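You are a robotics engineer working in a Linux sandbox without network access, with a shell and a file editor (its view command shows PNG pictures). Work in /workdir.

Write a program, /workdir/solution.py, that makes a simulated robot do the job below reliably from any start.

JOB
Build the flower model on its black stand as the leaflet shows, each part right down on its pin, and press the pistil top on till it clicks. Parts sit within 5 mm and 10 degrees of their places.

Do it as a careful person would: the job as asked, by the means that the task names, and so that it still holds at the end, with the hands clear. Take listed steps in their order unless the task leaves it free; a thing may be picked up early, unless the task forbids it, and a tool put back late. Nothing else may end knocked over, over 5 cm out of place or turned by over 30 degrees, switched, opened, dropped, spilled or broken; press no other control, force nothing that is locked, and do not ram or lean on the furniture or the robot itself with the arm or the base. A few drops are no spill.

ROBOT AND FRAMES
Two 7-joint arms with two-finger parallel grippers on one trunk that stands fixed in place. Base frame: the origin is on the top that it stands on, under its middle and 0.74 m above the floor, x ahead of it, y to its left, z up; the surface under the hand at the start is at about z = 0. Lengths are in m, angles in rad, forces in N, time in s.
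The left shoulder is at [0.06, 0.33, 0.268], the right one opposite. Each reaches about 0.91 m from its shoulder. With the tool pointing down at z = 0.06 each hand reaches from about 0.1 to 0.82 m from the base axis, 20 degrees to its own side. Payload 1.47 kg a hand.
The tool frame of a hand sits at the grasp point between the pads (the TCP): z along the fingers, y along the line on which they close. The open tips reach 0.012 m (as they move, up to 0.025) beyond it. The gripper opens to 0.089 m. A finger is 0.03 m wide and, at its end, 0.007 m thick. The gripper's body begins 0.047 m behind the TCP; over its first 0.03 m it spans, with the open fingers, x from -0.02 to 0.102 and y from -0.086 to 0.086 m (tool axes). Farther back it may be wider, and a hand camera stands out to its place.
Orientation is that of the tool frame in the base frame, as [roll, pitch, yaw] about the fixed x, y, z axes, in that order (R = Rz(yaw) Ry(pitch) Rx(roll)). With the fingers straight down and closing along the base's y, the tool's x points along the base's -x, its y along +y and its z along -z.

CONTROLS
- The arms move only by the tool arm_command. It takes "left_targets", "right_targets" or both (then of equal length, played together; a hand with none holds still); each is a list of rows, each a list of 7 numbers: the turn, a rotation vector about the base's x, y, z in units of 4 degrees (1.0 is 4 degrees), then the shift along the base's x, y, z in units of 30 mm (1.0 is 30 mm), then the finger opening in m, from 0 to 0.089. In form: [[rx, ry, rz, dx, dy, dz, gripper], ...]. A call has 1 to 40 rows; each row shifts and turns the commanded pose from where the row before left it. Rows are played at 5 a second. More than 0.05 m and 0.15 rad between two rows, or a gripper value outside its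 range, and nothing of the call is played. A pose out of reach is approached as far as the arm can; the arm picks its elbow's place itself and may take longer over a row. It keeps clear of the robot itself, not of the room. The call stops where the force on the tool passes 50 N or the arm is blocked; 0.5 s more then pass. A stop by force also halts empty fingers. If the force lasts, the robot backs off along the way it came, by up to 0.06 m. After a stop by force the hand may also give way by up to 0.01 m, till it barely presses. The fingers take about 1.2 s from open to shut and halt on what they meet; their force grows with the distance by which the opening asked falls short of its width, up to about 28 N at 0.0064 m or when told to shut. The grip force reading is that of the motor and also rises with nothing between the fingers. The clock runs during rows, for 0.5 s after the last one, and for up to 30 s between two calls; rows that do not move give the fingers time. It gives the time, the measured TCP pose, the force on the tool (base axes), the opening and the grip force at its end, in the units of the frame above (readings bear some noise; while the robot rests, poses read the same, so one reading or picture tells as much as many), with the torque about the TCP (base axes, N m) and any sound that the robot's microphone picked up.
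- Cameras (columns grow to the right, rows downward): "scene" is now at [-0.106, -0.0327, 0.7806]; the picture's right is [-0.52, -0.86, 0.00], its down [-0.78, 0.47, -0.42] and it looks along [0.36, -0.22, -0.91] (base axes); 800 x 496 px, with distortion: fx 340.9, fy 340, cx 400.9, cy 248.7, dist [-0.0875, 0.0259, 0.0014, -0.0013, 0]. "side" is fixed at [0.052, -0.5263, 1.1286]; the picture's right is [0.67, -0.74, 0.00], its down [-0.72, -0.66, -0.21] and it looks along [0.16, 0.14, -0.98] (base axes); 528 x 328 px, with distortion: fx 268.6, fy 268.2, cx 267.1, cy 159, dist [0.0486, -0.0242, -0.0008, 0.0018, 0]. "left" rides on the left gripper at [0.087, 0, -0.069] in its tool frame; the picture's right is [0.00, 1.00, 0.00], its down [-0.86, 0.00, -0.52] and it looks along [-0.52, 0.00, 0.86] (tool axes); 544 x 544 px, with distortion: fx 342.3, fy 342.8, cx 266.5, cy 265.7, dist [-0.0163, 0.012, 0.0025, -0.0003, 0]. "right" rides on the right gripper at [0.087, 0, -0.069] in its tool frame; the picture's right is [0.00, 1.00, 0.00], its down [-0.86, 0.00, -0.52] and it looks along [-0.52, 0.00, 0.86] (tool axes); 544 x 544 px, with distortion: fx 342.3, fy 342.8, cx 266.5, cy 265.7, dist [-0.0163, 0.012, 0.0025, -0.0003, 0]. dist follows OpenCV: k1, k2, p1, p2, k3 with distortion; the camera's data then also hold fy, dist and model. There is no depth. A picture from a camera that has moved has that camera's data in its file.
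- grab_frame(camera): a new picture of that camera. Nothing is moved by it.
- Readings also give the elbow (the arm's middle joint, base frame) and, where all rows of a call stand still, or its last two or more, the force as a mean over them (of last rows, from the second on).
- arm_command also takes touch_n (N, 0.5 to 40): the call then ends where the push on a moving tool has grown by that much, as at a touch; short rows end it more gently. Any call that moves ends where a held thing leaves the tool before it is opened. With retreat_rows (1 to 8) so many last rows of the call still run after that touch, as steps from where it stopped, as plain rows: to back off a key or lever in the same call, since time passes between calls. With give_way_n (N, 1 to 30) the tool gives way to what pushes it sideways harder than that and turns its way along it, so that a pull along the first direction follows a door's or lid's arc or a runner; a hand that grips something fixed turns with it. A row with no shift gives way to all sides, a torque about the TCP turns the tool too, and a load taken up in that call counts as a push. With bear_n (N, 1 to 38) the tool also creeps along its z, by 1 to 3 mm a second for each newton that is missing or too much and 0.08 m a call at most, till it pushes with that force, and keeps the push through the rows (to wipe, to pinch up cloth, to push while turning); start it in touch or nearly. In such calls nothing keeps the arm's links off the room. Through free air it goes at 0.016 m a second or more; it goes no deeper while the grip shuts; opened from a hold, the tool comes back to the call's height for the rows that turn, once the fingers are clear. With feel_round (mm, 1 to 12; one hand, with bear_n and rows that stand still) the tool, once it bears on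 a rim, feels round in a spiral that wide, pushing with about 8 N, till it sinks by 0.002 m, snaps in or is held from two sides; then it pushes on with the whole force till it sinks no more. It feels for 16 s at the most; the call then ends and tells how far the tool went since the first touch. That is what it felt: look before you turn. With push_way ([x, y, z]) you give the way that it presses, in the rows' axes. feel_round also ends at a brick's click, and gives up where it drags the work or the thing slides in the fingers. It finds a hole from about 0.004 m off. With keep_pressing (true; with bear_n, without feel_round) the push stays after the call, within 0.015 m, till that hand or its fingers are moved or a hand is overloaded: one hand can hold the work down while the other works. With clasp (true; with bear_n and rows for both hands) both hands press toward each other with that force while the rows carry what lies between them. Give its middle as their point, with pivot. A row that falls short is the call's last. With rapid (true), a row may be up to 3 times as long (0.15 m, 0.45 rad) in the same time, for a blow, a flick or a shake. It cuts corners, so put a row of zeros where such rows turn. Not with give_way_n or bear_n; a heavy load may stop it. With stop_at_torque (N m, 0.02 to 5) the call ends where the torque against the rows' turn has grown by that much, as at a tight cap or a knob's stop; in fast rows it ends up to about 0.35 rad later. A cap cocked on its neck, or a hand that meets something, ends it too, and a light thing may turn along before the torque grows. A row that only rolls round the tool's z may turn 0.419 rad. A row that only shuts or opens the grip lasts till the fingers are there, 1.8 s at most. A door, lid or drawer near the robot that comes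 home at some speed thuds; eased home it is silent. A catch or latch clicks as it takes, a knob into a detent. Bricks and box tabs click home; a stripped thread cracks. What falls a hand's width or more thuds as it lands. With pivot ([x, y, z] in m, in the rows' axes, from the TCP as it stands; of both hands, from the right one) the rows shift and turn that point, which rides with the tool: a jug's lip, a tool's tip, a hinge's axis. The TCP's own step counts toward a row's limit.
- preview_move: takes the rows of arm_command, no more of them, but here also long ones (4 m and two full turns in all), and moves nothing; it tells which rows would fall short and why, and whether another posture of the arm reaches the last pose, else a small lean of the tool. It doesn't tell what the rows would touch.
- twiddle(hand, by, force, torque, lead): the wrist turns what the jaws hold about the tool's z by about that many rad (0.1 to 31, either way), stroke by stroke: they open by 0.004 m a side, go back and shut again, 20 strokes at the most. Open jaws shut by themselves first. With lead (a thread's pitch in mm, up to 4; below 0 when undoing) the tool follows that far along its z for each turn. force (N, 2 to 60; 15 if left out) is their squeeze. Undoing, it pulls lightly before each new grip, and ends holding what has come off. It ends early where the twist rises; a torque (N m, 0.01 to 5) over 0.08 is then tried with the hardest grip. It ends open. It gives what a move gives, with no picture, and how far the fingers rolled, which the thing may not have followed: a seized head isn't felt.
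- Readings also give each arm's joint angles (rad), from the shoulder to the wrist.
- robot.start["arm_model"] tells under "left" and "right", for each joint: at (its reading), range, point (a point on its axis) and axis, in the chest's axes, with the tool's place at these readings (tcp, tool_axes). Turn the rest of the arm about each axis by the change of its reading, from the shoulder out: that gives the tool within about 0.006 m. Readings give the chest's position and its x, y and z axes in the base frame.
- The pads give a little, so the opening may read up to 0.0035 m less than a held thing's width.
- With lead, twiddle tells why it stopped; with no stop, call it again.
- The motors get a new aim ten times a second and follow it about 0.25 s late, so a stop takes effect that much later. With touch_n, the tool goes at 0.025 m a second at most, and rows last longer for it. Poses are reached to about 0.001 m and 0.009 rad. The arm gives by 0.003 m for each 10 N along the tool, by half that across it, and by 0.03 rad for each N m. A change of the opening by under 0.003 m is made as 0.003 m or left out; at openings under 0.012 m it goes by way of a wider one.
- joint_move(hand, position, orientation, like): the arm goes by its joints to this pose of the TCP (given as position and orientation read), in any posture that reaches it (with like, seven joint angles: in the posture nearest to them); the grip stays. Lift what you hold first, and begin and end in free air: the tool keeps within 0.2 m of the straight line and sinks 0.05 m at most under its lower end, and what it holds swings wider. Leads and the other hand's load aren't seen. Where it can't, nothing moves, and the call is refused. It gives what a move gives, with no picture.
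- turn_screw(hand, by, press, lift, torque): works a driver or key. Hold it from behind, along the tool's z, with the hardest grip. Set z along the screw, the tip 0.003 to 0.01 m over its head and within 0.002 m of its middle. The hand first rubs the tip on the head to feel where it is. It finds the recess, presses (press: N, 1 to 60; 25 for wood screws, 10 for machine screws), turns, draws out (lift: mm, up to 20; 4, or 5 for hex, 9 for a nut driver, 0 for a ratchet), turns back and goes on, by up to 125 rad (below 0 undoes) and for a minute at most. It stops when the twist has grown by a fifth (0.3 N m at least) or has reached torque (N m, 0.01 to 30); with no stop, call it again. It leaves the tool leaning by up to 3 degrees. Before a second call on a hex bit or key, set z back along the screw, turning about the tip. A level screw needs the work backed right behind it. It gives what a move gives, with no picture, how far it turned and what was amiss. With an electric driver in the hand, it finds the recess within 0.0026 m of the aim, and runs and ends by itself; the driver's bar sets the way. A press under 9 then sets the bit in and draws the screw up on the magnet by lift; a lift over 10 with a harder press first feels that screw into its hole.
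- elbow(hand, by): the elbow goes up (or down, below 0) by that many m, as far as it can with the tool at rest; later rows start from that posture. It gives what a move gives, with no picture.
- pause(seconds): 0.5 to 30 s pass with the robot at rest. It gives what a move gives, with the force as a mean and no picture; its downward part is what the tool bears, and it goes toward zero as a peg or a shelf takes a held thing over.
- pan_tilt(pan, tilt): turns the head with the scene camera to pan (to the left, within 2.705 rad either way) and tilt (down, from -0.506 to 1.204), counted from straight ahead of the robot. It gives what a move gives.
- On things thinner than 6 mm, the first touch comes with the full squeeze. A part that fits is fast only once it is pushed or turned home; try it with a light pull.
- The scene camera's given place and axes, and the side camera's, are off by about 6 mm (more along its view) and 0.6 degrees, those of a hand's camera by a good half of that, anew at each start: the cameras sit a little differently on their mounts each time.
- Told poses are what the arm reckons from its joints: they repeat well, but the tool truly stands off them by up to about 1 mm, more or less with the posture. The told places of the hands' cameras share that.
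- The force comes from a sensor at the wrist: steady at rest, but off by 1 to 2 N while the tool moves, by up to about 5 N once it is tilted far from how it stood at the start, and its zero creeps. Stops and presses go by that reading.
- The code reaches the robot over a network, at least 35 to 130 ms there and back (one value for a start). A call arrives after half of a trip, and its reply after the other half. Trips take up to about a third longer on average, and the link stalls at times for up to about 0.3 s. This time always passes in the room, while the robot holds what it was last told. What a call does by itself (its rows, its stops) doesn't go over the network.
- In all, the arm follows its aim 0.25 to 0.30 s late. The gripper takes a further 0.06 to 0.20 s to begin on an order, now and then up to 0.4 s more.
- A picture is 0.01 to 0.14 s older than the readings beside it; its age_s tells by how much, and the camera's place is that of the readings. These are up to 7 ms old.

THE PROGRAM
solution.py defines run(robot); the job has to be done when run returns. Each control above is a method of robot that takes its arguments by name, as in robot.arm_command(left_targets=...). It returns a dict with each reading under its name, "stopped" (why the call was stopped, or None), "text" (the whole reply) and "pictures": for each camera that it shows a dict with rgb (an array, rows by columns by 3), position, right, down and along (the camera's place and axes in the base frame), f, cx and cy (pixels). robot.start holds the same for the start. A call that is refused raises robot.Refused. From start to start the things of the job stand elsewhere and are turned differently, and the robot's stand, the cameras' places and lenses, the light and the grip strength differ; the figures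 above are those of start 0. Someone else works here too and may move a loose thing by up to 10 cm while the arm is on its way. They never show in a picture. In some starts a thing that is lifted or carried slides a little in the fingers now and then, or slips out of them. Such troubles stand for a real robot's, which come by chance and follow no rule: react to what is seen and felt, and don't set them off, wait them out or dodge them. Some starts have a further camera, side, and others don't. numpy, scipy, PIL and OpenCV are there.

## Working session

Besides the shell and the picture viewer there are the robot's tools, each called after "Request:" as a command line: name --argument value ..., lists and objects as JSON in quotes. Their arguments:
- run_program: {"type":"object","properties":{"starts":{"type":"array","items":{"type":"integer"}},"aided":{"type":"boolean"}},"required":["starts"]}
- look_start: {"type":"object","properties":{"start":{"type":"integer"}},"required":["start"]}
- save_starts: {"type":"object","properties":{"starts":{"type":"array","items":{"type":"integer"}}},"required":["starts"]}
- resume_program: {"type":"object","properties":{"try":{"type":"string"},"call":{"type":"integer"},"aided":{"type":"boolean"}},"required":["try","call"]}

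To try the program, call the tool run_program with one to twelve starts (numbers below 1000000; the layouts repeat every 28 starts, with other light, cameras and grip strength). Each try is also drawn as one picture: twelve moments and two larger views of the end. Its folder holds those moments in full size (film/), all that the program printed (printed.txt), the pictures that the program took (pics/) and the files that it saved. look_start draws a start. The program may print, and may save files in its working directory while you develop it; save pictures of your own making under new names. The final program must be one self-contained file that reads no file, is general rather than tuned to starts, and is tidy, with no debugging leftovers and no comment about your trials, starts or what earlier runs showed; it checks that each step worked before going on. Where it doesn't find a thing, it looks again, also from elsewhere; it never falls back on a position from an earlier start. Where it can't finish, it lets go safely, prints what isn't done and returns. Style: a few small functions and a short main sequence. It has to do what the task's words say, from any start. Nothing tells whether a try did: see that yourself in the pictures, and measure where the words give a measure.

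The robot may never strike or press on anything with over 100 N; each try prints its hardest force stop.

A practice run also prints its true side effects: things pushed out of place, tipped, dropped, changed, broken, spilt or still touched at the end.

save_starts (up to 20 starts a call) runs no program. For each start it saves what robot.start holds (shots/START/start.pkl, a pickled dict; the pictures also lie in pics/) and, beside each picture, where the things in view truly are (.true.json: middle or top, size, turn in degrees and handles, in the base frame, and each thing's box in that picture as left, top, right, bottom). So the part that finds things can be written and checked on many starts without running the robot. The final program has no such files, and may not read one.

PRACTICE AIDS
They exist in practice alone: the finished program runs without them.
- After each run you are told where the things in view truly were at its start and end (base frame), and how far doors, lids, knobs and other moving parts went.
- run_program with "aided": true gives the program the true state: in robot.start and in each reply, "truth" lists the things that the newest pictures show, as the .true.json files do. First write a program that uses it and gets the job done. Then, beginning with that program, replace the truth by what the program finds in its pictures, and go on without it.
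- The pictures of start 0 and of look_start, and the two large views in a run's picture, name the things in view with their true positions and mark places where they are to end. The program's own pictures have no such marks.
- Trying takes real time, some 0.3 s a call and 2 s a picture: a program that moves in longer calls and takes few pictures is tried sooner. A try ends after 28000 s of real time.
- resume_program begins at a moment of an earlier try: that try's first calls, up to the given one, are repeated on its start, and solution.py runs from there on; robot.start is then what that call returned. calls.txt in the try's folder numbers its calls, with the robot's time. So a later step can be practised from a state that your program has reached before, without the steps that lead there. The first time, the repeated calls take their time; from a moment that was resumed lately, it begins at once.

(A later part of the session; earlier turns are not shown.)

```bash
cd /workdir; cat src/g_hands.py; cat src/f_grasp.py
```

```text
# ---------------------------------------------------------------- handling

PIN_HEIGHTS = {"leaf": 0.017, "sepal": 0.017, "cup": 0.037, "core": 0.034, "pistil": 0.020, "stamen": 0.013, "petal": 0.017}
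SLIDE = np.array([0.004, 0.001, 0.004, 0.06, 0.2, 0.12])
TOUCH = 6
ELBOW_ROOM = 0.235  # the least distance of the stand's middle from the column of an arm
PATIENCE = 3600, 1500  # seconds of work and of thought after which nothing more is begun


def pinched(view, shape, T):
    """Tells whether a shape at T fills the gap between the pads."""
    x, y, z = apply(inv(view.tool @ shift(z=tip_reach(view.opening))) @ T, shape.points).T
    y = y[(np.abs(x) < 0.016) & (z < 0.001) & (z > -0.038)]
    return len(y) > 0 and max(abs(y.max() - view.opening / 2), abs(y.min() + view.opening / 2)) < 0.0035


def look_at_hand(cell, arm):
    """Notes from a picture how the held part sits in the fingers. Gives the picture, and whether it has slid."""
    view, part, shape = arm.picture(), arm.part, arm.part.shape
    if view.opening < 0.001:
        arm.part = None
        raise Lost(f"a {part.kind} has slipped out")
    part.T = T = view.tool @ inv(arm.grasp.T)
    sight, pads = Sight([view], cell.around(part, 0.05)), view.tool @ shift(z=tip_reach(view.opening) - 0.006)

    def slide(T1):
        return norm(untwist(inv(pads) @ T1 @ inv(T) @ pads) / SLIDE[[0, 0, 0, 4, 4, 4]])

    x, _, z = (inv(pads) @ view.T)[:3, 3]
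    firm = (0.002, 0.001, 0.002 if part.kind in BLADED else 0.00002, 0.03, 0.03 if shape.radius < 0.025 else 0.1, 0.03)
    part.T = sight.fit(shape, T, (6, 4, 2, 1.5), firm, pads @ turn("y", np.arctan2(x, z)))
    support = sight.support(shape, part.T)
    log("  held", round(support, 2), fmt(inv(T) @ part.T), "open", round(view.opening / MM, 1), view.name)  #D
    for scale, enough in ((1, 0.45 if slide(part.T) < 0.6 else 1), (2.5, 0.36)):
        if support < enough:
            fits = [sight.fit(shape, pads @ twist(step) @ inv(pads) @ T, (14, 9, 6, 4, 2, 1.5), (0.004,) * 3 + (0.12, 0.2, 0.12), pads)
                    for step in np.random.default_rng(0).normal(0, SLIDE * (scale, 1, scale, 1, scale, 1), (150, 6))]
            rated = [(sight.support(shape, fit), fit) for fit in fits if pinched(view, shape, fit)]
            if rated: log("  SLID?", round(max(r[0] for r in rated), 2), fmt(inv(T) @ max(rated, key=lambda r: r[0])[1]), len(rated))  #D
            _, part.T = max([(max(0.33, support + 0.08), part.T)] + rated, key=lambda each: each[0])
            support = sight.support(shape, part.T)
    arm.grasp, part.worth = Grasp(inv(part.T) @ view.tool, view.opening + 0.0007), support
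    return view, slide(part.T) > 0.8


def reach_for(cell, part, plan, views):
    """Brings the open fingers from free air around a part, their way corrected by a last picture."""
    arm = plan.arm
    if not arm.move(plan.source @ plan.grasp.T @ shift(z=-BACK), touch_n=TOUCH):
        raise Trouble(f"something is in the way to a {part.kind}")
    view, near = arm.picture(), cell.around(part, 0.06)
    part.T = Sight(views + [view], near).fit(part.shape, plan.source, (3, 2, 1.5), NEARLY)
    sight = Sight([view], near)
    log("  before", round(sight.support(part.shape, sight.fit(part.shape, part.T, (3, 2), NEARLY)), 2), round(colour_share(part, sight), 2), fmt(inv(plan.source) @ part.T), view.name)  #D
    if sight.support(part.shape, sight.fit(part.shape, part.T, (3, 2), NEARLY)) < 0.25 and colour_share(part, sight) < 0.5:
        raise Trouble(f"a {part.kind} has been moved")
    tool = part.T @ plan.grasp.T
    if not (arm.move(tool @ shift(z=-0.6 * BACK), touch_n=TOUCH) and arm.move(tool, stride=0.003, touch_n=TOUCH)):
        raise Trouble(f"the fingers met something at a {part.kind}")


def take(cell, part, plan, views):
    """Picks a part up and lifts it into free air."""
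    arm, grasp, opening = plan.arm, plan.grasp, min(plan.grasp.width + plan.play, WIDE)
    arm.grip(opening)
    gate = arm.aim
    try:
        reach_for(cell, part, plan, views)
        arm.grip(0)
        log("  grip", round(grasp.width / MM, 1), state(arm))  #D
        if not max(grasp.width - 0.005, 0.001) < arm.opening < grasp.width + 0.003:
            raise Trouble(f"the fingers missed a {part.kind}")
        if not arm.move(plan.lift @ arm.aim, stride=0.004, touch_n=2 * TOUCH):
            if arm.holds():
                arm.move(part.T @ grasp.T, touch_n=TOUCH)
            raise Trouble(f"a {part.kind} didn't come along")
    except Trouble:
        arm.grip(opening)
        arm.move(inv(plan.out) @ gate, touch_n=2 * TOUCH)
        arm.move(gate)
        raise
    cell.things.remove(part)
    arm.part, arm.grasp = part, grasp
    arm.move(plan.out @ arm.aim)
    look_at_hand(cell, arm)


def shove(cell, plan, force):
    """Sets the shut fingertips beside a thing and pushes it along with up to some force."""
    arm, tool = plan.arm, plan.source @ plan.grasp.T
    cell.mishaps.append((arm, tool))
    arm.grip(0)
    if arm.move(tool @ shift(z=-BACK), touch_n=TOUCH) and arm.move(tool, stride=0.003, touch_n=4):
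        arm.move(plan.lift @ tool, stride=0.003, touch_n=force)
        log("  shoved", (arm.tool - tool)[:3, 3] / MM, plan.lift[:2, 3] / MM, state(arm))  #D
        arm.move(pose(p=-0.003 * unit(plan.lift[:3, 3])) @ arm.aim)
    arm.move(plan.out @ arm.aim, stride=0.01)


def carry(cell, arm, targets):
    """Brings the held part over the best of a planner's `targets`. Gives that target and the step back out."""
    for _ in range(5):
        planner = Planner(cell, arm.part)
        found = planner.ending(arm, targets(planner))
        if found is None:
            break
        end, posture, out = found
        with cell.venture(arm, end @ arm.grasp.T):
            arm.travel(posture, planner.room)
        view, slid = look_at_hand(cell, arm)
        if cell.stand_in([view], arm.part) is None:
            cell.follow_stand(arm)
        elif not slid:
            return end, out
    raise Trouble(f"the {arm.part.kind} can't get there as it is held")


def let_go(cell, arm):
    """Opens the fingers a little and draws them back."""
    cell.things.append(arm.part)
    arm.part = None
    arm.grip(min(arm.grasp.width + SNUG, WIDE))
    arm.move(arm.aim @ shift(z=-BACK), stride=0.004, touch_n=2 * TOUCH)


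def set_down(cell, arm, wished=()):
    """Lays the held part on a free spot of the table."""
    part = arm.part
    roll, pitch, _ = Rotation.from_matrix(part.T[:3, :3]).as_euler("xyz", degrees=True)
    rests = RESTS[part.kind] + [(roll, pitch, 6)]
    end, out = carry(cell, arm, lambda planner: [(T, -9) for T in wished] + planner.on_table(rests))
    if arm.move(shift(z=0.008) @ end @ arm.grasp.T, touch_n=TOUCH):
        arm.move(shift(z=-0.001) @ end @ arm.grasp.T, stride=0.0007, touch_n=3)
    part.T = arm.tool @ inv(arm.grasp.T)
    log("  down", fmt(inv(end) @ part.T), state(arm))  #D
    let_go(cell, arm)
    arm.move(out @ arm.aim)


def lower(arm, tool, pin):
    """Lowers a held part onto a pin of some height till it meets something. Gives how far short of `tool` it ends."""
    def short():
        return (arm.tool - tool)[2, 3]

    if arm.move(shift(z=pin + 0.003) @ tool, stride=0.003, touch_n=TOUCH):
        if not arm.move(shift(z=pin - 0.006) @ tool, stride=0.0007, touch_n=3.5):
            log("  caught", round(short() / MM, 1))  #D
            arm.feel(short() - pin + 0.007, touch_n=4 if arm.part.kind in BLADED else 7, give_way_n=1.5)
        if short() > pin - 0.005 and arm.part.kind in ("cup", "core"):
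            log("  feels", round(short() / MM, 1))  #D
            arm.feel(0, bear_n=6, feel_round=5, push_way=[0, 0, -1])
        for height, stride, force in ((0.003, 0.0015, 8), (-0.002, 0.0007, 5)):
            if height < short() < pin - 0.004:
                arm.move(shift(z=height - (arm.aim - tool)[2, 3]) @ arm.aim, stride=stride, touch_n=force)
    log("  slid", round(short() / MM, 1), "off", (arm.tool - tool)[:2, 3] / MM, state(arm))  #D
    return short()


def height_in(cell, view, part, seat):
    """How far above a seat one picture shows a part."""
    return cell.height_on_pin([view], part, cell.seat_in([view], seat, part))


def slide_on(cell, arm, end):
    """Slides the held part down its pin to `end` on the stand. If it catches, tries around where it went deepest."""
    part, pin, planner = arm.part, PIN_HEIGHTS[arm.part.kind], Planner(cell, arm.part)
    offsets, best = [(0, 0), *product(np.arange(-3, 4) * 0.002, np.arange(-2, 3) * 0.0018)], (np.inf, (0, 0))
    for _ in range(12):
        if not arm.move(shift(z=pin + 0.009) @ cell.stand.T @ end @ arm.grasp.T, touch_n=2 * TOUCH) and arm.holds():
            raise Trouble(f"something is in the way of the {part.kind}")
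        view, slid = look_at_hand(cell, arm)
        place = cell.seat_in([view], end, part)
        if part.worth < 0.25 or slid and np.isinf(planner.hand_cost(place, arm.grasp, SNUG, 8)):
            break
        if not slid:
            offset = offsets.pop(norm(np.subtract(offsets, best[1]) * (0.6, 1)).argmin())
            way = unit((place - view.T)[:3, 3] * (1, 1, 0))
            log("  try", np.array(offset) / MM)  #D
            short = lower(arm, pose(p=offset @ np.array([way, np.cross((0, 0, 1), way)])) @ place @ arm.grasp.T, pin)
            best, part.T = min(best, (max(short, pin - 0.006) + norm(offset), offset)), arm.tool @ inv(arm.grasp.T)
            if short < 0.005 and not height_in(cell, arm.picture(), part, end) > 0.007:
                return
    raise Trouble(f"the {part.kind} doesn't go onto its pin")


def press(cell, part, forces):
    """Presses a part down its pin with shut fingers, harder and harder till it clicks. Tells whether it did."""
    way = Planner(cell, part).pressing()
    if way is None:
        log("  no way to press")  #D
        return False
    arm, posture, out, tool = way
    cell.park(arm.other)
    arm.travel(posture, cell.room())
    arm.grip(0)
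    tool, clicked = cell.seat_in([arm.picture()], inv(cell.stand.T) @ tool, part), False
    arm.move(tool @ shift(z=-BACK), touch_n=TOUCH)
    for force in forces:
        if not clicked and arm.move(shift(z=0.009) @ tool, touch_n=TOUCH):
            arm.move(shift(z=-0.005 - 0.0004 * force) @ tool, stride=0.0006, touch_n=force)
            clicked = any(sound in arm.readings["text"] for sound in ("snap", "click"))
    height = (arm.tool - tool)[2, 3]
    log("  press", arm.hand, round(height / MM, 1), state(arm), "lean", round(180 - tiltof(tool)))  #D
    arm.move(tool @ shift(z=-BACK))
    arm.move(out @ arm.aim)
    part.raised = max(0, height - 0.001)
    if height < -0.006:
        raise Lost(f"the {part.kind} isn't on its pin")
    return clicked


def insert(cell, arm):
    """Sets the held part on a free pin and sees that it is right down. If it doesn't go on, it is still held."""
    part = arm.part
    end, out = carry(cell, arm, Planner.on_seats)
    gate, end = arm.aim, inv(cell.stand.T) @ end
    log("  to", part.kind, (end[:2, 3] / MM).round(), "lean", round(180 - tiltof(gate)))  #D
    try:
        with cell.venture(arm, cell.stand.T @ end @ arm.grasp.T):
            slide_on(cell, arm, end)
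    except Trouble:
        arm.move(shift(z=max(0, gate[2, 3] - out[2, 3] - arm.aim[2, 3])) @ arm.aim, touch_n=2 * TOUCH)
        arm.move(gate)
        raise
    part.T, part.seat = cell.stand.T @ end, min(cell.free_seats(part.kind), key=lambda seat: norm((seat - end)[:3, 3]))
    let_go(cell, arm)
    views = chain([arm.picture()], islice(cell.looks(arm, part), 3))
    arm.move(out @ arm.aim)
    part.raised = next(filter(np.isfinite, (height_in(cell, view, part, end) for view in views)), None)
    if part.raised is None:
        part.seat, part.raised = None, 0.0
        raise Lost(f"the {part.kind} hasn't stayed on its pin")


# ---------------------------------------------------------------- the job

def settle(cell):
    """Presses the pistil top on till it clicks, and presses down any other part that stands too high.

    One that stays too high counts as loose again."""
    for part in cell.seated():
        if part.kind == "pistil" and not part.clicked and len(cell.free_seats("stamen")) == len(SEATS["stamen"]):
            part.clicked = press(cell, part, [20, 34]) or press(cell, part, [34])
        elif part.raised > 0.0036:
            press(cell, part, [TOUCH])
        if part.raised > 0.005:
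            part.T, part.seat = shift(z=part.raised) @ part.T, None
        part.raised = 0.0


def relocate(cell, part, how):
    """Takes a part where `how`, one of the planner's methods, leads it. Tells whether there was a way."""
    if cell.arms[0].readings["clock"] > PATIENCE[0] or process_time() > PATIENCE[1]:
        raise Spent
    plan = how(Planner(cell, part))
    if plan is None:
        return False
    log(part.kind, how.__name__, part.centre.round(2).tolist(), describe(plan))  #D
    part.tries[how] += 1
    views = cell.inspect(plan.arm, part)
    plan = how(Planner(cell, part))
    if plan is None:
        return False
    log("  plan", describe(plan))  #D
    cell.park(plan.arm.other)
    with cell.venture(plan.arm, plan.source @ plan.grasp.T):
        plan.arm.travel(plan.posture, cell.room())
        if plan.grasp.width:
            take(cell, part, plan, views)
        else:
            shove(cell, plan, TOUCH)
            part.T = plan.end
    if how in (Planner.direct, Planner.sideways):
        insert(cell, plan.arm)
    elif plan.grasp.width:
        set_down(cell, plan.arm, [plan.end])
    if how is Planner.clear:
        cell.inspect(plan.arm, part)
    return True


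def free_stand(cell):
    """Eases the stand off the column of an arm if it is so near that the hands don't get at all its pins."""
    away = min(((cell.stand.T - column.T)[:3, 3] * (1, 1, 0) for column in cell.fixtures[1:]), key=norm)
    if norm(away) > ELBOW_ROOM or cell.stand.tries[free_stand] > 2:
        return
    cell.stand.tries[free_stand] += 1
    planner, step = Planner(cell, cell.stand), unit(away) * min(0.036, ELBOW_ROOM + 0.015 - norm(away))
    planner.look_under()
    steps = [(abs(yaw) / 10, turn("z", yaw * DEG)[:3, :3] @ step) for yaw in (0, -15, 15, -30, 30)]
    plan = planner.shove([(cost + planner.scrape_cost(cell.stand.T, step), step) for cost, step in steps], (0.056, 0.005))
    log("free stand", round(norm(away), 3), plan and describe(plan))  #D
    if plan:
        cell.park(plan.arm.other)
        plan.arm.travel(plan.posture, cell.room())
        shove(cell, plan, 3 * TOUCH)
        cell.place_stand(plan.end)
        cell.follow_stand(plan.arm)


def make_room(cell, kind):
    """Moves aside the loose parts that the next parts on the stand would cover or shut in."""
    ghosts = cell.flower([kind])
    outline = cKDTree(np.vstack([ghost.points[:, :2] for ghost in ghosts]))
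    for part in cell.loose():
        while part.tries[Planner.clear] < 3:
            gap = outline.query(part.points[:, :2])[0].min()
            in_the_way = gap < 0.005 or gap < 0.07 and not Planner(cell, part, ghosts).aside()
< truncated lines 311-566 >
...3))
        points = apply((T @ grasp.T).astype(np.float32), skin)
        cells = self.cells(points)
        cost = GAP_COSTS[sum((heights[cells] < points[:, 2]).all() for heights in self.heights)]
        if (self.bare[cells] < points[:, 2] + 0.0015).all():
            cost = min(cost, grazing)
        return cost + self.column_cost(points, 0.001 if np.isinf(grazing) else -0.002) if cost < np.inf else cost

    def column_cost(self, points, least=0.001):
        """The cost of how near points of the hand come to the column of an arm."""
        axis = min((column.T[:2, 3] for column in self.cell.fixtures[1:]), key=lambda axis: norm(axis - points[0, :2]))
        gap = (norm(points[:, :2] - axis) - np.interp(points[:, 2], *KEEP_OFF)).min()
        return np.inf if gap < least else 10 * ramp(gap, 0.004, -0.008)

    def look_under(self):
        """Notes the points of all that is near the part, for ways in which the hand reaches under things."""
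        points = np.vstack([thing.points for thing in self.cell.others(self.part)])
        self.under = cKDTree(thinned(points[norm(points - self.part.centre) < 0.32], 0.004))

    def under_cost(self, tool, width, opening):
        """The cost of the tightest spot as the hand reaches in under things along its own axis."""
        skin = apply(tool, hand_skin(round(width, 3), round(opening, 3)))
        cost = GAP_COSTS[np.searchsorted(GAPS, skin[:, 2].min())] + self.column_cost(skin)
        if np.isinf(cost) or (self.under.query(skin[::7], distance_upper_bound=0.001)[0] < 1).any():
            return np.inf
        return max(cost, gap_cost(sweep_boxes(width, opening, 2.5 * BACK), apply(inv(tool), self.under.data)))

    def scrape_cost(self, T, step):
        """The cost of what the part meets as it is shifted from T by a step."""
        swept = apply(T, self.part.shape.points[::2]) + (0, 0, 0.002) + np.linspace(0, 1, 20)[:, None, None] * step
        touching = (self.under.query(swept, distance_upper_bound=0.002)[0] < 1).sum(1)
        return 0.1 * np.maximum(touching - touching[0], 0).sum()

    def pull_cost(self, T, grasp, play):
        """The cost of reaching in under things for the part at T and of drawing it out the same way."""
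        tool = T @ grasp.T
        cost = self.under_cost(tool, grasp.width, min(grasp.width + play, WIDE))
        return cost + self.scrape_cost(T, -0.1 * tool[:3, 2]) if cost < np.inf else cost

    def lift(self, tool, laden=False):
        """The step by which the part comes off its place."""
        return shift(z=LIFT) if laden or self.under is None else pose(p=(0, 0, 0.002) - BACK * tool[:3, 2])

    def access(self, arm, T, grasp, laden):
        """The cost of reaching T from free air, the posture to start from, and the step between the two."""
        tool = T @ grasp.T
        load = apply(inv(grasp.T), self.part.shape.samples[:40 if laden else 0])
        away = unit(min(((tool - thing.T)[:3, 3] * (1, 1, 0) for thing in self.cell.fixtures), key=norm))
        lift = self.lift(tool, laden)
        ends = [tool @ shift(z=-BACK), lift @ tool][::-1 if laden else 1]
        steps = [0.065 * unit(lift[:3, 3]), 0.06 * away + (0, 0, 0.05), 0.09 * away + (0, 0, 0.015)]
        for extra, step in enumerate(steps if laden or self.under is None else steps[:1]):
            out = pose(p=step)
            posture, cost = arm.postures([out @ ends[0], tool, out @ ends[1]], self.room, load)
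            if posture is not None:
                return 0.6 * cost + 0.3 * extra + self.doubt(arm, tool) + laden * self.blindness(T, tool), posture, out
        return np.inf, None, None

    def doubt(self, arm, tool):
        """The cost of a tool pose that is like those at which something has gone wrong."""
        cost = sum((3 if other is arm else 1.5) * ramp(norm(untwist(inv(T) @ tool) * (15, 15, 15, 1, 1, 1)), 0.8, 0.2)
                   for other, T in self.cell.mishaps)
        return cost if cost < 5.5 else np.inf

    def blindness(self, T, tool):
        """The cost of a poor view of the part and of what is under it as it comes down to T."""
        eye = shift(z=0.02) @ tool @ MOUNT
        ray = np.linspace(T[:3, 3] + (0, 0, 0.046), eye[:3, 3], 40)
        return 1.5 * (self.heights[-1][self.cells(ray)] > ray[:, 2]).any() + 2 * ramp(eye[2, 2], -0.5, 0)

    def on_seats(self):
        """The poses on the free seats, with their costs."""
        kind = self.part.kind
        return [(T, 0) for seat in self.cell.free_seats(kind) for T in alike(kind, self.cell.stand.T @ seat)[:24]]

    def on_table(self, rests):
        """Poses on free spots of the table, from which the part can be taken anew, with their costs."""
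        shape, spots = self.part.shape, grid(*[np.arange(*ends, 0.02) for ends in self.cell.work_area().T])
        taken = np.vstack([self.room.data, self.part.points] + [thing.points for thing in self.cell.flower()])
        free = cKDTree(taken[:, :2]).query(spots)[0] - shape.radius
        near = norm(spots[:, None] - [thing.T[:2, 3] for thing in self.cell.fixtures]).min(1)
        costs = (norm(spots - self.cell.stand.T[:2, 3]) + 20 * np.maximum(0.06 - free, 0)
                 + 25 * np.maximum(0.25 - near, 0) + np.where(free > 0.015, 0, np.inf))
        poses = []
        for _ in range(6):
            spot, cost = spots[costs.argmin()], costs.min()
            costs[norm(spots - spot) < 0.15] = np.inf
            for (roll, pitch, more), yaw, drop in product(rests, range(0, 360, 45), (0, 0.004)):
                R = turn("z", yaw * DEG) @ turn("y", pitch * DEG) @ turn("x", roll * DEG)
                centre, lowest = apply(R, [shape.centre])[0], apply(R, shape.vertices)[:, 2].min()
                poses.append((shift(*(spot - centre[:2]), drop - lowest) @ R, cost + more + 400 * drop))
        return poses

    def transfer(self, T, targets, lean=100, suits=lambda T: True):
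        """The best plan to get the part from T to one of the targets, with the hand's lean there limited, or None."""
        sources, ends = alike(self.part.kind, T), [T for T, _ in targets]
        tips, costs, closed = grasp_options(self.part.kind)
        taking, setting = lean_costs(sources, tips), lean_costs(ends, tips, lean)
        setting += [cost for _, cost in targets]
        least, reach = setting.min(1), {}
        totals = taking + (costs + least)[:, None]

        def reach_cost(arm, i, T, laden):
            key = arm, i // len(OFFSETS), id(T), laden
            if key not in reach:
                reach[key] = self.access(arm, T, closed(i), laden)[0] - 0.6
            return reach[key]

        @cache
        def free_ends(i):
            found = ((setting[i, m] + self.hand_cost(ends[m], closed(i), SNUG) - least[i], m)
                     for m in setting[i].argsort() if setting[i, m] < np.inf)
            return sorted(islice((each for each in found if each[0] < np.inf), 36))

        def takes(i, k):
            if closed(i) is None:
                return []
            rate = self.hand_cost if self.under is None else self.pull_cost
            cost, play = min((cost + rate(sources[k], closed(i), play), play) for play, cost in closed(i).plays)
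            return [(closed(i).cost + cost - 0.3, (i, k, play))]

        def fits(i, k, play):
            return [(cost - 0.1, (i, k, play)) for cost, _ in free_ends(i)[:1]]

        def comes(i, k, play):
            return [(reach_cost(arm, i, sources[k], False), (arm, i, k, play)) for arm in self.cell.arms]

        def sets(arm, i, k, play):
            return [(cost - free_ends(i)[0][0], (arm, i, k, play, m)) for cost, m in free_ends(i)]

        def goes(arm, i, k, play, m):
            return [(reach_cost(arm, i, ends[m], True), (arm, closed(i), play, sources[k], m))]

        def holds(arm, grasp, play, source, m):
            cost, posture, out = self.access(arm, source, grasp, False)
            if cost + self.access(arm, ends[m], grasp, True)[0] == np.inf or not suitable(m):
                return []
            return [(-9, Plan(arm, grasp, play, source, ends[m], posture, out, self.lift(source @ grasp.T)))]

        suitable = cache(lambda m: suits(ends[m]))
        return cheapest([(totals[i, k], (i, k)) for i, k in np.argwhere(totals < np.inf)], takes, fits, comes, sets, goes, holds)

    def direct(self, T=None):
        """A transfer to a free seat with the hand not far from upright."""
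        return self.transfer(self.part.T if T is None else T, self.on_seats(), lean=66)

    def sideways(self):
        """A transfer to a free seat with the hand at any lean."""
        return self.transfer(self.part.T, self.on_seats())

    def detour(self):
        """A transfer to a pose on the table from which the part goes straight to a seat."""
        rests, tests = [rest for rest in RESTS[self.part.kind] if rest[2] == 0], count()
        return self.transfer(self.part.T, self.on_table(rests), suits=lambda T: next(tests) < 30 and self.direct(T))

    def aside(self):
        """A transfer to any free spot."""
        return self.transfer(self.part.T, self.on_table(RESTS[self.part.kind]))

    def clear(self):
        """A way to get the part off its spot: taken from above, else drawn out from under the flower, else shoved."""
        plan = self.aside()
        self.look_under()
        return plan or norm(self.part.centre - self.cell.stand.centre) < 0.24 and self.aside() or self.shove(self.ways_out())

    def ways_out(self):
        """The best level steps that bring the part into the open, with their costs; none if it is on a pin."""
        if self.under.query((self.part.T @ shift(z=0.008))[:3, 3])[0] < 0.004:
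            return []
        own = self.part.points[::16, :2]
        tall = cKDTree(thinned(self.under.data[self.under.data[:, 2] > 0.013] * (1, 1, 0), 0.01)[:, :2])

        def cost(step):
            crowding = ramp(tall.query(own + step[:2], [1, 5, 25, 100])[0], 0.12, 0).mean()
            return self.scrape_cost(self.part.T, step) + 12 * crowding + 100 * self.cell.off_table(self.part.centre + step)

        ways = [min(((cost(step), step) for step in (0.025 * way, 0.045 * way)), key=lambda each: each[0])
                for way in np.c_[circle(1), np.zeros(24)]]
        return sorted(ways, key=lambda each: each[0])[:12]

    def shove(self, steps, heights=(0.003, 0.013, 0.021)):
        """A plan to set the shut fingertips beside the part, at one of some heights, and to push it by one of some steps."""
        part, points = self.part, thinned(self.part.points, 0.003)
        floor, whole = max(0, points[:, 2].min()), sweep_boxes(0, 0, BACK) + [[-0.004], [0.004]]
        fingers, flank = (hand_boxes(0)[:1] + MM * np.array([(side, 0, 0), (-side, -side, end)]) for side, end in ((0, 1), (2, -4)))
        turns = [pointing_down(heading * DEG, lean * DEG) @ turn("z", roll * DEG) for lean in (0, 20, 40, 60)
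                 for heading in range(0, 360, 30) for roll in range(0, 360, 90 if lean else 360)]

        def aims(R):
            tool = R @ pose(p=(*(np.sign(R[2, :2].round(3)) * (0.015, 0.007)), -tip_reach(0)))
            return [(cost - min(each[0] for each in steps) + 0.5 * abs(R[:3, 0] @ unit(step)), (tool, step)) for cost, step in steps]

        def places(tool, step):
            return [(50 * abs(aside) + 0.4 * heights.index(up), (pose(p=(*(part.centre + np.cross((0, 0, aside), unit(step)))[:2], floor + up)) @ tool, step))
                    for aside in np.arange(-3, 4) * 0.009 for up in heights]

        def meets(tool, step):
            own, way = apply(inv(tool), points), unit(step) @ tool[:3, :3]
            met, grazed = meeting(flank, own, way), meeting(fingers, own, way)
            if np.isfinite(met).sum() < 4 or met.min() > grazed.min() + 0.006:
                return []
            lever = np.abs(np.cross(points[met < met.min() + 0.01] - part.centre, unit(step))[:, 2]).min()
            start, end = (pose(p=unit(step) * at) @ tool for at in (meeting(whole, own, way).min(), met.min() + norm(step)))
            return [(40 * lever, (start, end, step))]

        def passes(start, end, step):
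            costs = (self.under_cost(start + share * (end - start), 0, 0) for share in (0, 1, 0.5, 0.25, 0.75))
            costs = list(takewhile(np.isfinite, costs))
            return [(max(costs), (start, end, step))] if len(costs) == 5 else []

        def goes(start, end, step):
            out = pose(p=-2.5 * BACK * start[:3, 2])
            found = [(arm, *arm.postures([out @ start, start, end, out @ end], self.room)) for arm in self.cell.arms]
            return [(0.6 * cost - 1 + self.doubt(arm, start),
                     Plan(arm, Grasp(inv(part.T) @ start, 0), 0, part.T, pose(p=step) @ part.T, posture, out, end @ inv(start)))
                    for arm, posture, cost in found]

        return cheapest([(3 * (1 + R[2, 2]), (R,)) for R in turns], aims, places, meets, passes, goes)

    def ending(self, arm, targets):
        """The best target for the part as it is held, with the posture and the step that lead there."""
        grasp = arm.grasp

        def goes(T):
            cost, posture, out = self.access(arm, T, grasp, True)
            return [(cost - 1, (T, posture, out))]

        leans = lean_costs([T for T, _ in targets], (grasp.T @ shift(z=tip_reach(grasp.width)))[None])[0]
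        return cheapest([(cost + lean, (T,)) for (T, cost), lean in zip(targets, leans) if cost + lean < np.inf],
                        lambda T: [(self.hand_cost(T, grasp, SNUG, 8), (T,))], goes)

    def pressing(self):
        """The best way to set the shut fingertips on the part, right over its pin: arm, posture, step out, tool pose."""
        kind, points = self.part.kind, self.part.shape.points
        top = shift(z=points[norm(points[:, :2]) < 0.005, 2].max())
        tips = [top @ pointing_down(0)]
        if kind in BLADED:
            tips = [top @ shift(0.003) @ pointing_down(0, -lean * DEG) @ shift(0.0136) @ turn("z", flip)
                    for lean in (15, 24) for flip in (0, np.pi)]

        def goes(arm, T, grasp):
            cost, posture, out = self.access(arm, T, grasp, False)
            return [(cost, (arm, posture, out, T @ grasp.T))]

        ways = product(self.cell.arms, alike(kind, self.part.T)[:24:3], [Grasp(T @ shift(z=-tip_reach(0)), 0) for T in tips])
        return cheapest([(0, way) for way in ways], lambda *way: [(self.hand_cost(*way[1:], 0), way)], goes)


def lean_costs(poses, tips, limit=100):
    """The cost of the hand's lean, for each fingertip pose on a part at each of its poses."""
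    attitudes, index = np.unique(np.array(poses)[:, 2].round(6), axis=0, return_inverse=True)
    up = np.einsum("kj,ijl->lik", attitudes, tips).astype(np.float32)
    lowest = up[3] - 0.015 * np.abs(up[0]) - 0.012 * np.abs(up[1])
    return np.where((-up[2] > np.cos(limit * DEG)) & (lowest > 0), 3.4 * (1 + up[2]), np.inf)[:, index.ravel()]
```

```bash
cd /workdir; grep -n "" runs/031_start50/log.txt | sed -n 1,175p | cut -c1-150
```

```text
1:40 50 survey [251. -244.2  0.1][-0.1 0. -0.2] lea83 lea81 sep79 sta76 cup76 pet75 sep75 sta74 pet73 sta73 sta72 pet72 sta71 pis71 sep70 pet70 pet69 
2:40 50 free stand 0.209 l w0+0 tip[-84, -47, 61] lean 20/20 to [0.28, -0.23]
3:46 98   shoved [16.2  8.6  3.1] [41.1 18.5] open 0.0 F[ 0.1  0.  -0.4] stop
4:57 114 follow [266.7 -237.4  0.8][0. -0.2 -0.2]
5:57 114 cup clear [0.16, -0.39, 0.01] r w33+11 tip[-11, 0, 12] lean 24/24 to [0.08, -0.6]
6:64 138   inspect cup 2 0.88 moved [-0.1 -0.2  0.7] tilt 0
7:64 138   plan r w33+11 tip[4, 0, 8] lean 12/12 to [0.08, -0.6]
8:70 158   before 0.78 0.99 [0.1 0.1 -0.1][-0.2 -0.2 0.1] v70
9:73 163   grip 33.0 open 32.9 F[-0.2  0.2  0.6] 
10:76 168   held 0.62 [-0.  0.  0.4][0.5 0.9 0.3] open 32.9 v76
11:78 171   held 0.66 [0.1 -0.2 0.1][-0.7 -0.1 0.2] open 32.9 v78
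12:78 171   stand 0.52 18 [0.3 0.3 0.8][-0. -0. -0.]
13:80 179   down [0.4 -0.8 1.2][-0.1 0.2 0.2] open 32.9 F[-0.3  0.   0. ] stop
14:88 190   inspect cup 2 0.86 moved [ 0.8 -0.2 -1.2] tilt 0
15:88 190 leaf direct [0.29, 0.13, 0.03] l w45+11 tip[36, 0, 24] lean 1/0 to [0.21, -0.17]
16:95 206   inspect leaf 2 0.64 moved [ 0.2 -0.3  0.4] tilt 1
17:95 206   plan l w45+11 tip[36, 0, 24] lean 1/0 to [0.21, -0.17]
18:99 217   before 0.75 0.99 [0. -0.2 -0.1][0.1 -0.2 0.2] v99
19:102 223   grip 45.3 open 46.5 F[-0.3 -0.3  0.1] 
20:105 228   held 0.61 [0.1 0.4 -0.5][0.3 -0.5 -0. ] open 46.5 v105
21:107 232   held 0.55 [-0.1 -0.2 0.7][0.9 0.5 0.7] open 45.5 v107
22:107 232   stand 0.51 280 [-0.3 -0.5 0.2][-0.1 -0.1 0. ]
23:107 232   to leaf [-54.  70.] lean 1
24:109 236   held 0.64 [1.1 0.1 -1.4][-0.6 -0.6 -0.8] open 45.5 v109
25:109 236   stand 0.5 106 [0. -0.5 0.1][-0. -0.  0.1]
26:109 236   try [0. 0.]
27:113 245   slid 0.5 off [-0.5  0.5] open 45.5 F[-0.2  0.4  0.8] stop
28:114 245   stand 0.38 109 [-0.3 -0.1 0.4][-0. -0. -0.]
29:114 245   on pin 0.63 [0.3 -0.3 1.4][-0.8 0.2 -0.3] leaf 284 v114
30:118 251   stand 0.51 151 [0.1 0.6 0.7][0. -0. 0.]
31:118 251   on pin 0.66 [-0.1 -0.  1.5][-0.4 1.2 -0.4] leaf 194 v117
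32:118 251 leaf direct [0.28, -0.63, 0.03] r w45+11 tip[39, 0, 22] lean 11/12 to [0.21, -0.31]
33:125 265   inspect leaf 2 0.67 moved [0.  0.1 0.1] tilt 1
34:125 265   plan r w45+11 tip[39, 0, 22] lean 11/12 to [0.21, -0.31]
35:129 276   before 0.73 0.95 [-0.1 -0.5 0.3][-0.4 -0.1 -0.1] v129
36:132 282   grip 45.3 open 46.5 F[ 0.3 -0.2  0.3] 
37:135 286   held 0.62 [0.5 -0.3 0.4][-0.8 -0.3 -0.1] open 46.5 v135
38:136 286   REFUSED joint_move 1.27
39:139 290   REFUSED joint_move 1.34
40:140 290   REFUSED joint_move 0.7
41:144 294   held 0.59 [0.5 0.5 -0.1][0.6 -0.4 -0.1] open 46.5 v144
42:144 294   stand 0.54 371 [0.9 0.8 -0.3][-0.1 -0.  0.1]
43:144 294   to leaf [-54. -70.] lean 12
44:146 299   held 0.26 [1.2 0.2 0.2][0.3 -4.3 -0.2] open 46.0 v146
45:146 299   SLID? 0.61 [-12.  -0.3 23. ][-0.5 25.4 0.1] 150
46:146 299   stand 0.33 70 [0.5 -0.3 -0.3][0. -0. 0.]
47:148 304   held 0.21 [1.5 -0.6 -6. ][0.1 -9.8 0.7] open 46.0 v148
48:148 304   SLID? 0.53 [-11.7  0.2 22.7][1.4 25.7 0.3] 148
49:148 304   stand 0.0 0 [0. 0. 0.][0. 0. 0.]
50:150 309 TROUBLE the leaf doesn't go onto its pin
51:152 311   held 0.53 [0. -0.4 0.8][-1.2 0.3 -0.3] open 46.0 v152
52:154 315   REFUSED joint_move 1.43
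53:156 317   REFUSED joint_move 0.7
54:160 322   held 0.54 [-0.1 0.5 -0.6][1.3 0.1 0.3] open 46.0 v160
55:160 322   stand 0.0 0 [0. 0. 0.][0. 0. 0.]
56:162 331   down [0. -0.2 -0.8][-0.2 0.2 0.1] open 46.0 F[-0.6 -0.4  0.5] 
57:165 336 free stand 0.226 r w0+0 tip[-89, -24, 61] lean 20/20 to [0.29, -0.23]
58:173 357   shoved [28.3 14.7  0.7] [33.9 15.1] open 0.0 F[-11.1  -5.4   1.9] 
59:184 369 follow [290.3 -227.1  0.7][0.1 -0.2 -1.1]
60:184 369 leaf detour [0.56, 0.12, 0.03] l w45+11 tip[54, 0, 28] lean 3/30 to [0.44, 0.05]
61:196 393   inspect leaf 2 0.75 moved [ 10.    3.2 -23.1] tilt 17
62:196 393   plan l w45+11 tip[47, 0, 24] lean 5/6 to [0.4, 0.09]
63:201 402   before 0.66 1.0 [-0.1 0.  0. ][-0. -0.1 -0. ] v201
64:204 408   grip 45.3 open 45.5 F[-0.5  0.1  0. ] 
65:207 413   held 0.6 [-0.5 -0.4 0.8][0.6 0.3 1. ] open 45.5 v207
66:210 416   held 0.61 [-0.1 -0.  0. ][-0.  0.1 -0. ] open 45.5 v210
67:210 416   stand 0.0 0 [0. 0. -0.][-0. 0. 0.]
68:212 424   down [-0.7 0.6 1. ][0.1 -0.1 0.1] open 45.5 F[-0.6  0.   0.6] stop
69:215 429 leaf direct [0.44, 0.09, 0.01] l w45+11 tip[56, 0, 26] lean 6/12 to [0.23, -0.3]
70:222 442   inspect leaf 2 0.67 moved [ 0.4 -0.1 -0.9] tilt 18
71:222 442   plan l w45+11 tip[56, 0, 26] lean 6/12 to [0.23, -0.3]
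72:227 455   before 0.66 1.0 [0.1 0.1 0.1][0. -0.1 -0. ] v227
73:230 461   grip 45.3 open 45.5 F[-0.4 -0.3  0.2] 
74:233 466   held 0.57 [0.6 0.2 -0.4][1.1 -0.4 0.6] open 45.5 v233
75:235 470   REFUSED joint_move 2.36
76:238 475   held 0.49 [0.3 -0.1 -0.4][0. -0.3 0.4] open 45.5 v238
77:238 475   stand 0.55 168 [-1.4 -0.4 0.1][-0. -0.  0.2]
78:238 475   to leaf [-54. -70.] lean 11
79:240 480   held 0.17 [0.7 0.6 -0.1][0.7 -0.1 -1. ] open 46.0 v240
80:240 480   SLID? 0.33 [-11.3  6.4 27.4][4.9 24. -4.9] 139
81:240 480   SLID? 0.39 [-11.  6.6 27.7][5.5 23.4 -3.6] 118
82:240 480   stand 0.13 78 [0.2 -0.1 -0.2][0. -0. 0.]
83:242 489 TROUBLE the leaf doesn't go onto its pin
84:244 491   held 0.39 [-0.5 -0.2 0.4][-0.5 0.9 -0.6] open 46.0 v244
85:244 491   SLID? 0.46 [-2.5 -0.5 1.3][-1.4 8.6 -1.7] 129
86:245 491   REFUSED joint_move 4.54
87:250 506   held 0.4 [-1.3 -0.1 0.5][-0.2 3.2 -0.1] open 46.0 v250
88:250 506   SLID? 0.51 [-2.7 -0.2 0.9][-0.7 9.1 -0.2] 119
89:250 506   stand 0.0 0 [0. 0. 0.][0. 0. -0.]
90:253 513   held 0.5 [-0.2 0.1 0.2][0.2 0.4 0. ] open 46.0 v253
91:253 513   stand 0.0 0 [0. 0. 0.][0. 0. -0.]
92:255 521   down [-0.  0.1 0.4][-0.1 0.2 -0. ] open 46.0 F[-0.9  0.4  2.6] 
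93:258 527 leaf sideways [0.44, 0.09, 0.01] l w45+11 tip[54, 0, 28] lean 18/36 to [0.23, -0.3]
94:263 536   inspect leaf 2 0.67 moved [ 0.2 -0.3  0.5] tilt 18
95:263 536   plan l w45+11 tip[50, 0, 25] lean 6/24 to [0.23, -0.3]
96:267 544   before 0.68 0.99 [-0.2 0.1 0. ][-0. -0.1 -0.1] v267
97:270 550   grip 45.3 open 46.5 F[-0.1  0.   0.2] 
98:273 554   held 0.61 [-0.1 -0.9 -0.7][-1.2 0.1 0.1] open 46.5 v273
99:277 561   held 0.61 [0.1 0.6 0.1][0.2 -0.2 -0.4] open 46.5 v277
100:277 561   stand 0.27 218 [-1.4 2.1 0.1][0. -0. -0.9]
101:277 561   to leaf [-54. -70.] lean 24
102:279 565   held 0.58 [-0.1 0.4 0.7][0.1 0.2 -0.3] open 46.5 v279
103:279 565   stand 0.19 33 [-0.1 0.3 0.1][-0. -0. -0.]
104:279 565   try [0. 0.]
105:283 574   slid 1.3 off [-0.3 -0.6] open 46.5 F[-1.2  0.   3.4] 
106:284 574   stand 0.0 0 [0. 0. 0.][0. 0. -0.]
107:284 574   on pin 0.61 [-0.1 0.2 2.3][0.6 1. 0.2] leaf 254 v284
108:288 580   stand 0.26 114 [0.1 0.1 0.2][0.  0. -0.1]
109:288 580   on pin 0.24 [-0.  0.1 1.4][-0.5 0.8 0.2] leaf 202 v287
110:291 583   stand 0.23 506 [-2.5 1.5 0.4][0. -0. -0.8]
111:291 583   on pin 0.17 [0. 0.2 0.9][0.6 0.1 0.5] leaf 202 v291
112:294 589   stand 0.34 219 [-3.8 0.2 0.6][-0.1 0.  1.5]
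113:294 589   on pin 0.14 [-0.  0. -0.5][-0.2 -0.  0.3] leaf 167 v294
114:297 594   REFUSED joint_move 0.49
115:299 595   REFUSED joint_move 0.24
116:301 596   REFUSED joint_move 0.12
117:303 597   REFUSED joint_move 0.07
118:303 597   BLACKLIST [2.69, 0.32, -1.54, 2.51, -0.94, -0.56, 0.06]
119:303 597 TROUBLE the left arm doesn't take that way
120:303 597 sepal sideways [0.19, -0.67, 0.01] r w6+11 tip[31, 3, 27] lean 13/76 to [0.26, -0.28]
121:312 627   inspect sepal 2 0.58 moved [-0.   0.1  0.3] tilt 76
122:312 627   plan r w6+11 tip[31, 3, 27] lean 12/76 to [0.26, -0.28]
123:316 639   before 0.51 0.98 [0.1 0.1 0.1][0.7 0.1 0.1] v316
124:319 644   grip 6.1 open 5.5 F[-0.4 -0.1  0.6] 
125:322 649   held 0.75 [0.3 -1.3 0.4][-2.8 0.5 -0.5] open 5.5 v322
126:324 652   held 0.68 [-1.2 1.5 0.8][0.5 1.4 0. ] open 5.5 v324
127:324 652   stand 0.25 179 [-0.1 1.2 0.1][-0. -0. -0.2]
128:324 652   to sepal [-19. -58.] lean 73
129:326 656   held 0.69 [0.6 -0.9 -0.2][-1. -0.9 1.6] open 5.5 v326
130:326 656   stand 0.24 269 [-0.2 0.9 0.3][0.  0. -0.1]
131:326 656   try [0. 0.]
132:328 659   caught 18.2
133:329 661   slid 17.9 off [ 0.5 -1.1] open 5.5 F[ 0.  -1.1 -0.1] stop
134:331 662   held 0.73 [-0.1 -0.5 0.2][-0.9 0.2 0.2] open 5.5 v331
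135:331 662   stand 0.26 299 [-0.5 0.2 -0.1][0.1 -0. -0.1]
136:331 662   try [0. 0.]
137:333 665   caught 18.7
138:334 666   slid 18.5 off [ 0.3 -0.3] open 5.5 F[-0.4 -0.9 -0.2] stop
139:336 667   held 0.7 [0. -0.3 0. ][-0.4 -0.  0.2] open 5.5 v336
140:336 667   stand 0.25 306 [-0. -0.1 0.1][0.  0. -0.1]
141:336 667   try [-2.  0.]
142:338 670   caught 18.5
143:339 672   slid 18.3 off [ 0.  -0.1] open 5.5 F[ 0.  -0.5  0. ] stop
144:341 672   held 0.72 [0. -0.1 -0. ][-0.2 -0. -0.1] open 5.5 v341
145:341 672   stand 0.26 309 [0.4 -0.  0.2][0.  0. -0.1]
146:341 672   try [2. 0.]
147:343 677   caught 13.6
148:346 682   slid 1.0 off [-0.9  0.9] open 5.5 F[-0.9  0.   0.4] stop
149:347 682   stand 0.24 290 [-0.3 -0.1 0.1][0. -0. 0.]
150:347 682   on pin 0.4 [0.1 -0.  3. ][-0.3 -3.7 5.4] sepal 248 v347
151:351 688   stand 0.41 377 [-0.  0.2 0.8][0.  0. -3.5]
152:351 688   on pin 0.62 [0. -0.1 0.6][-0.5 0.9 3.3] sepal 253 v350
153:353 694 END real 1118 cpu 117
```

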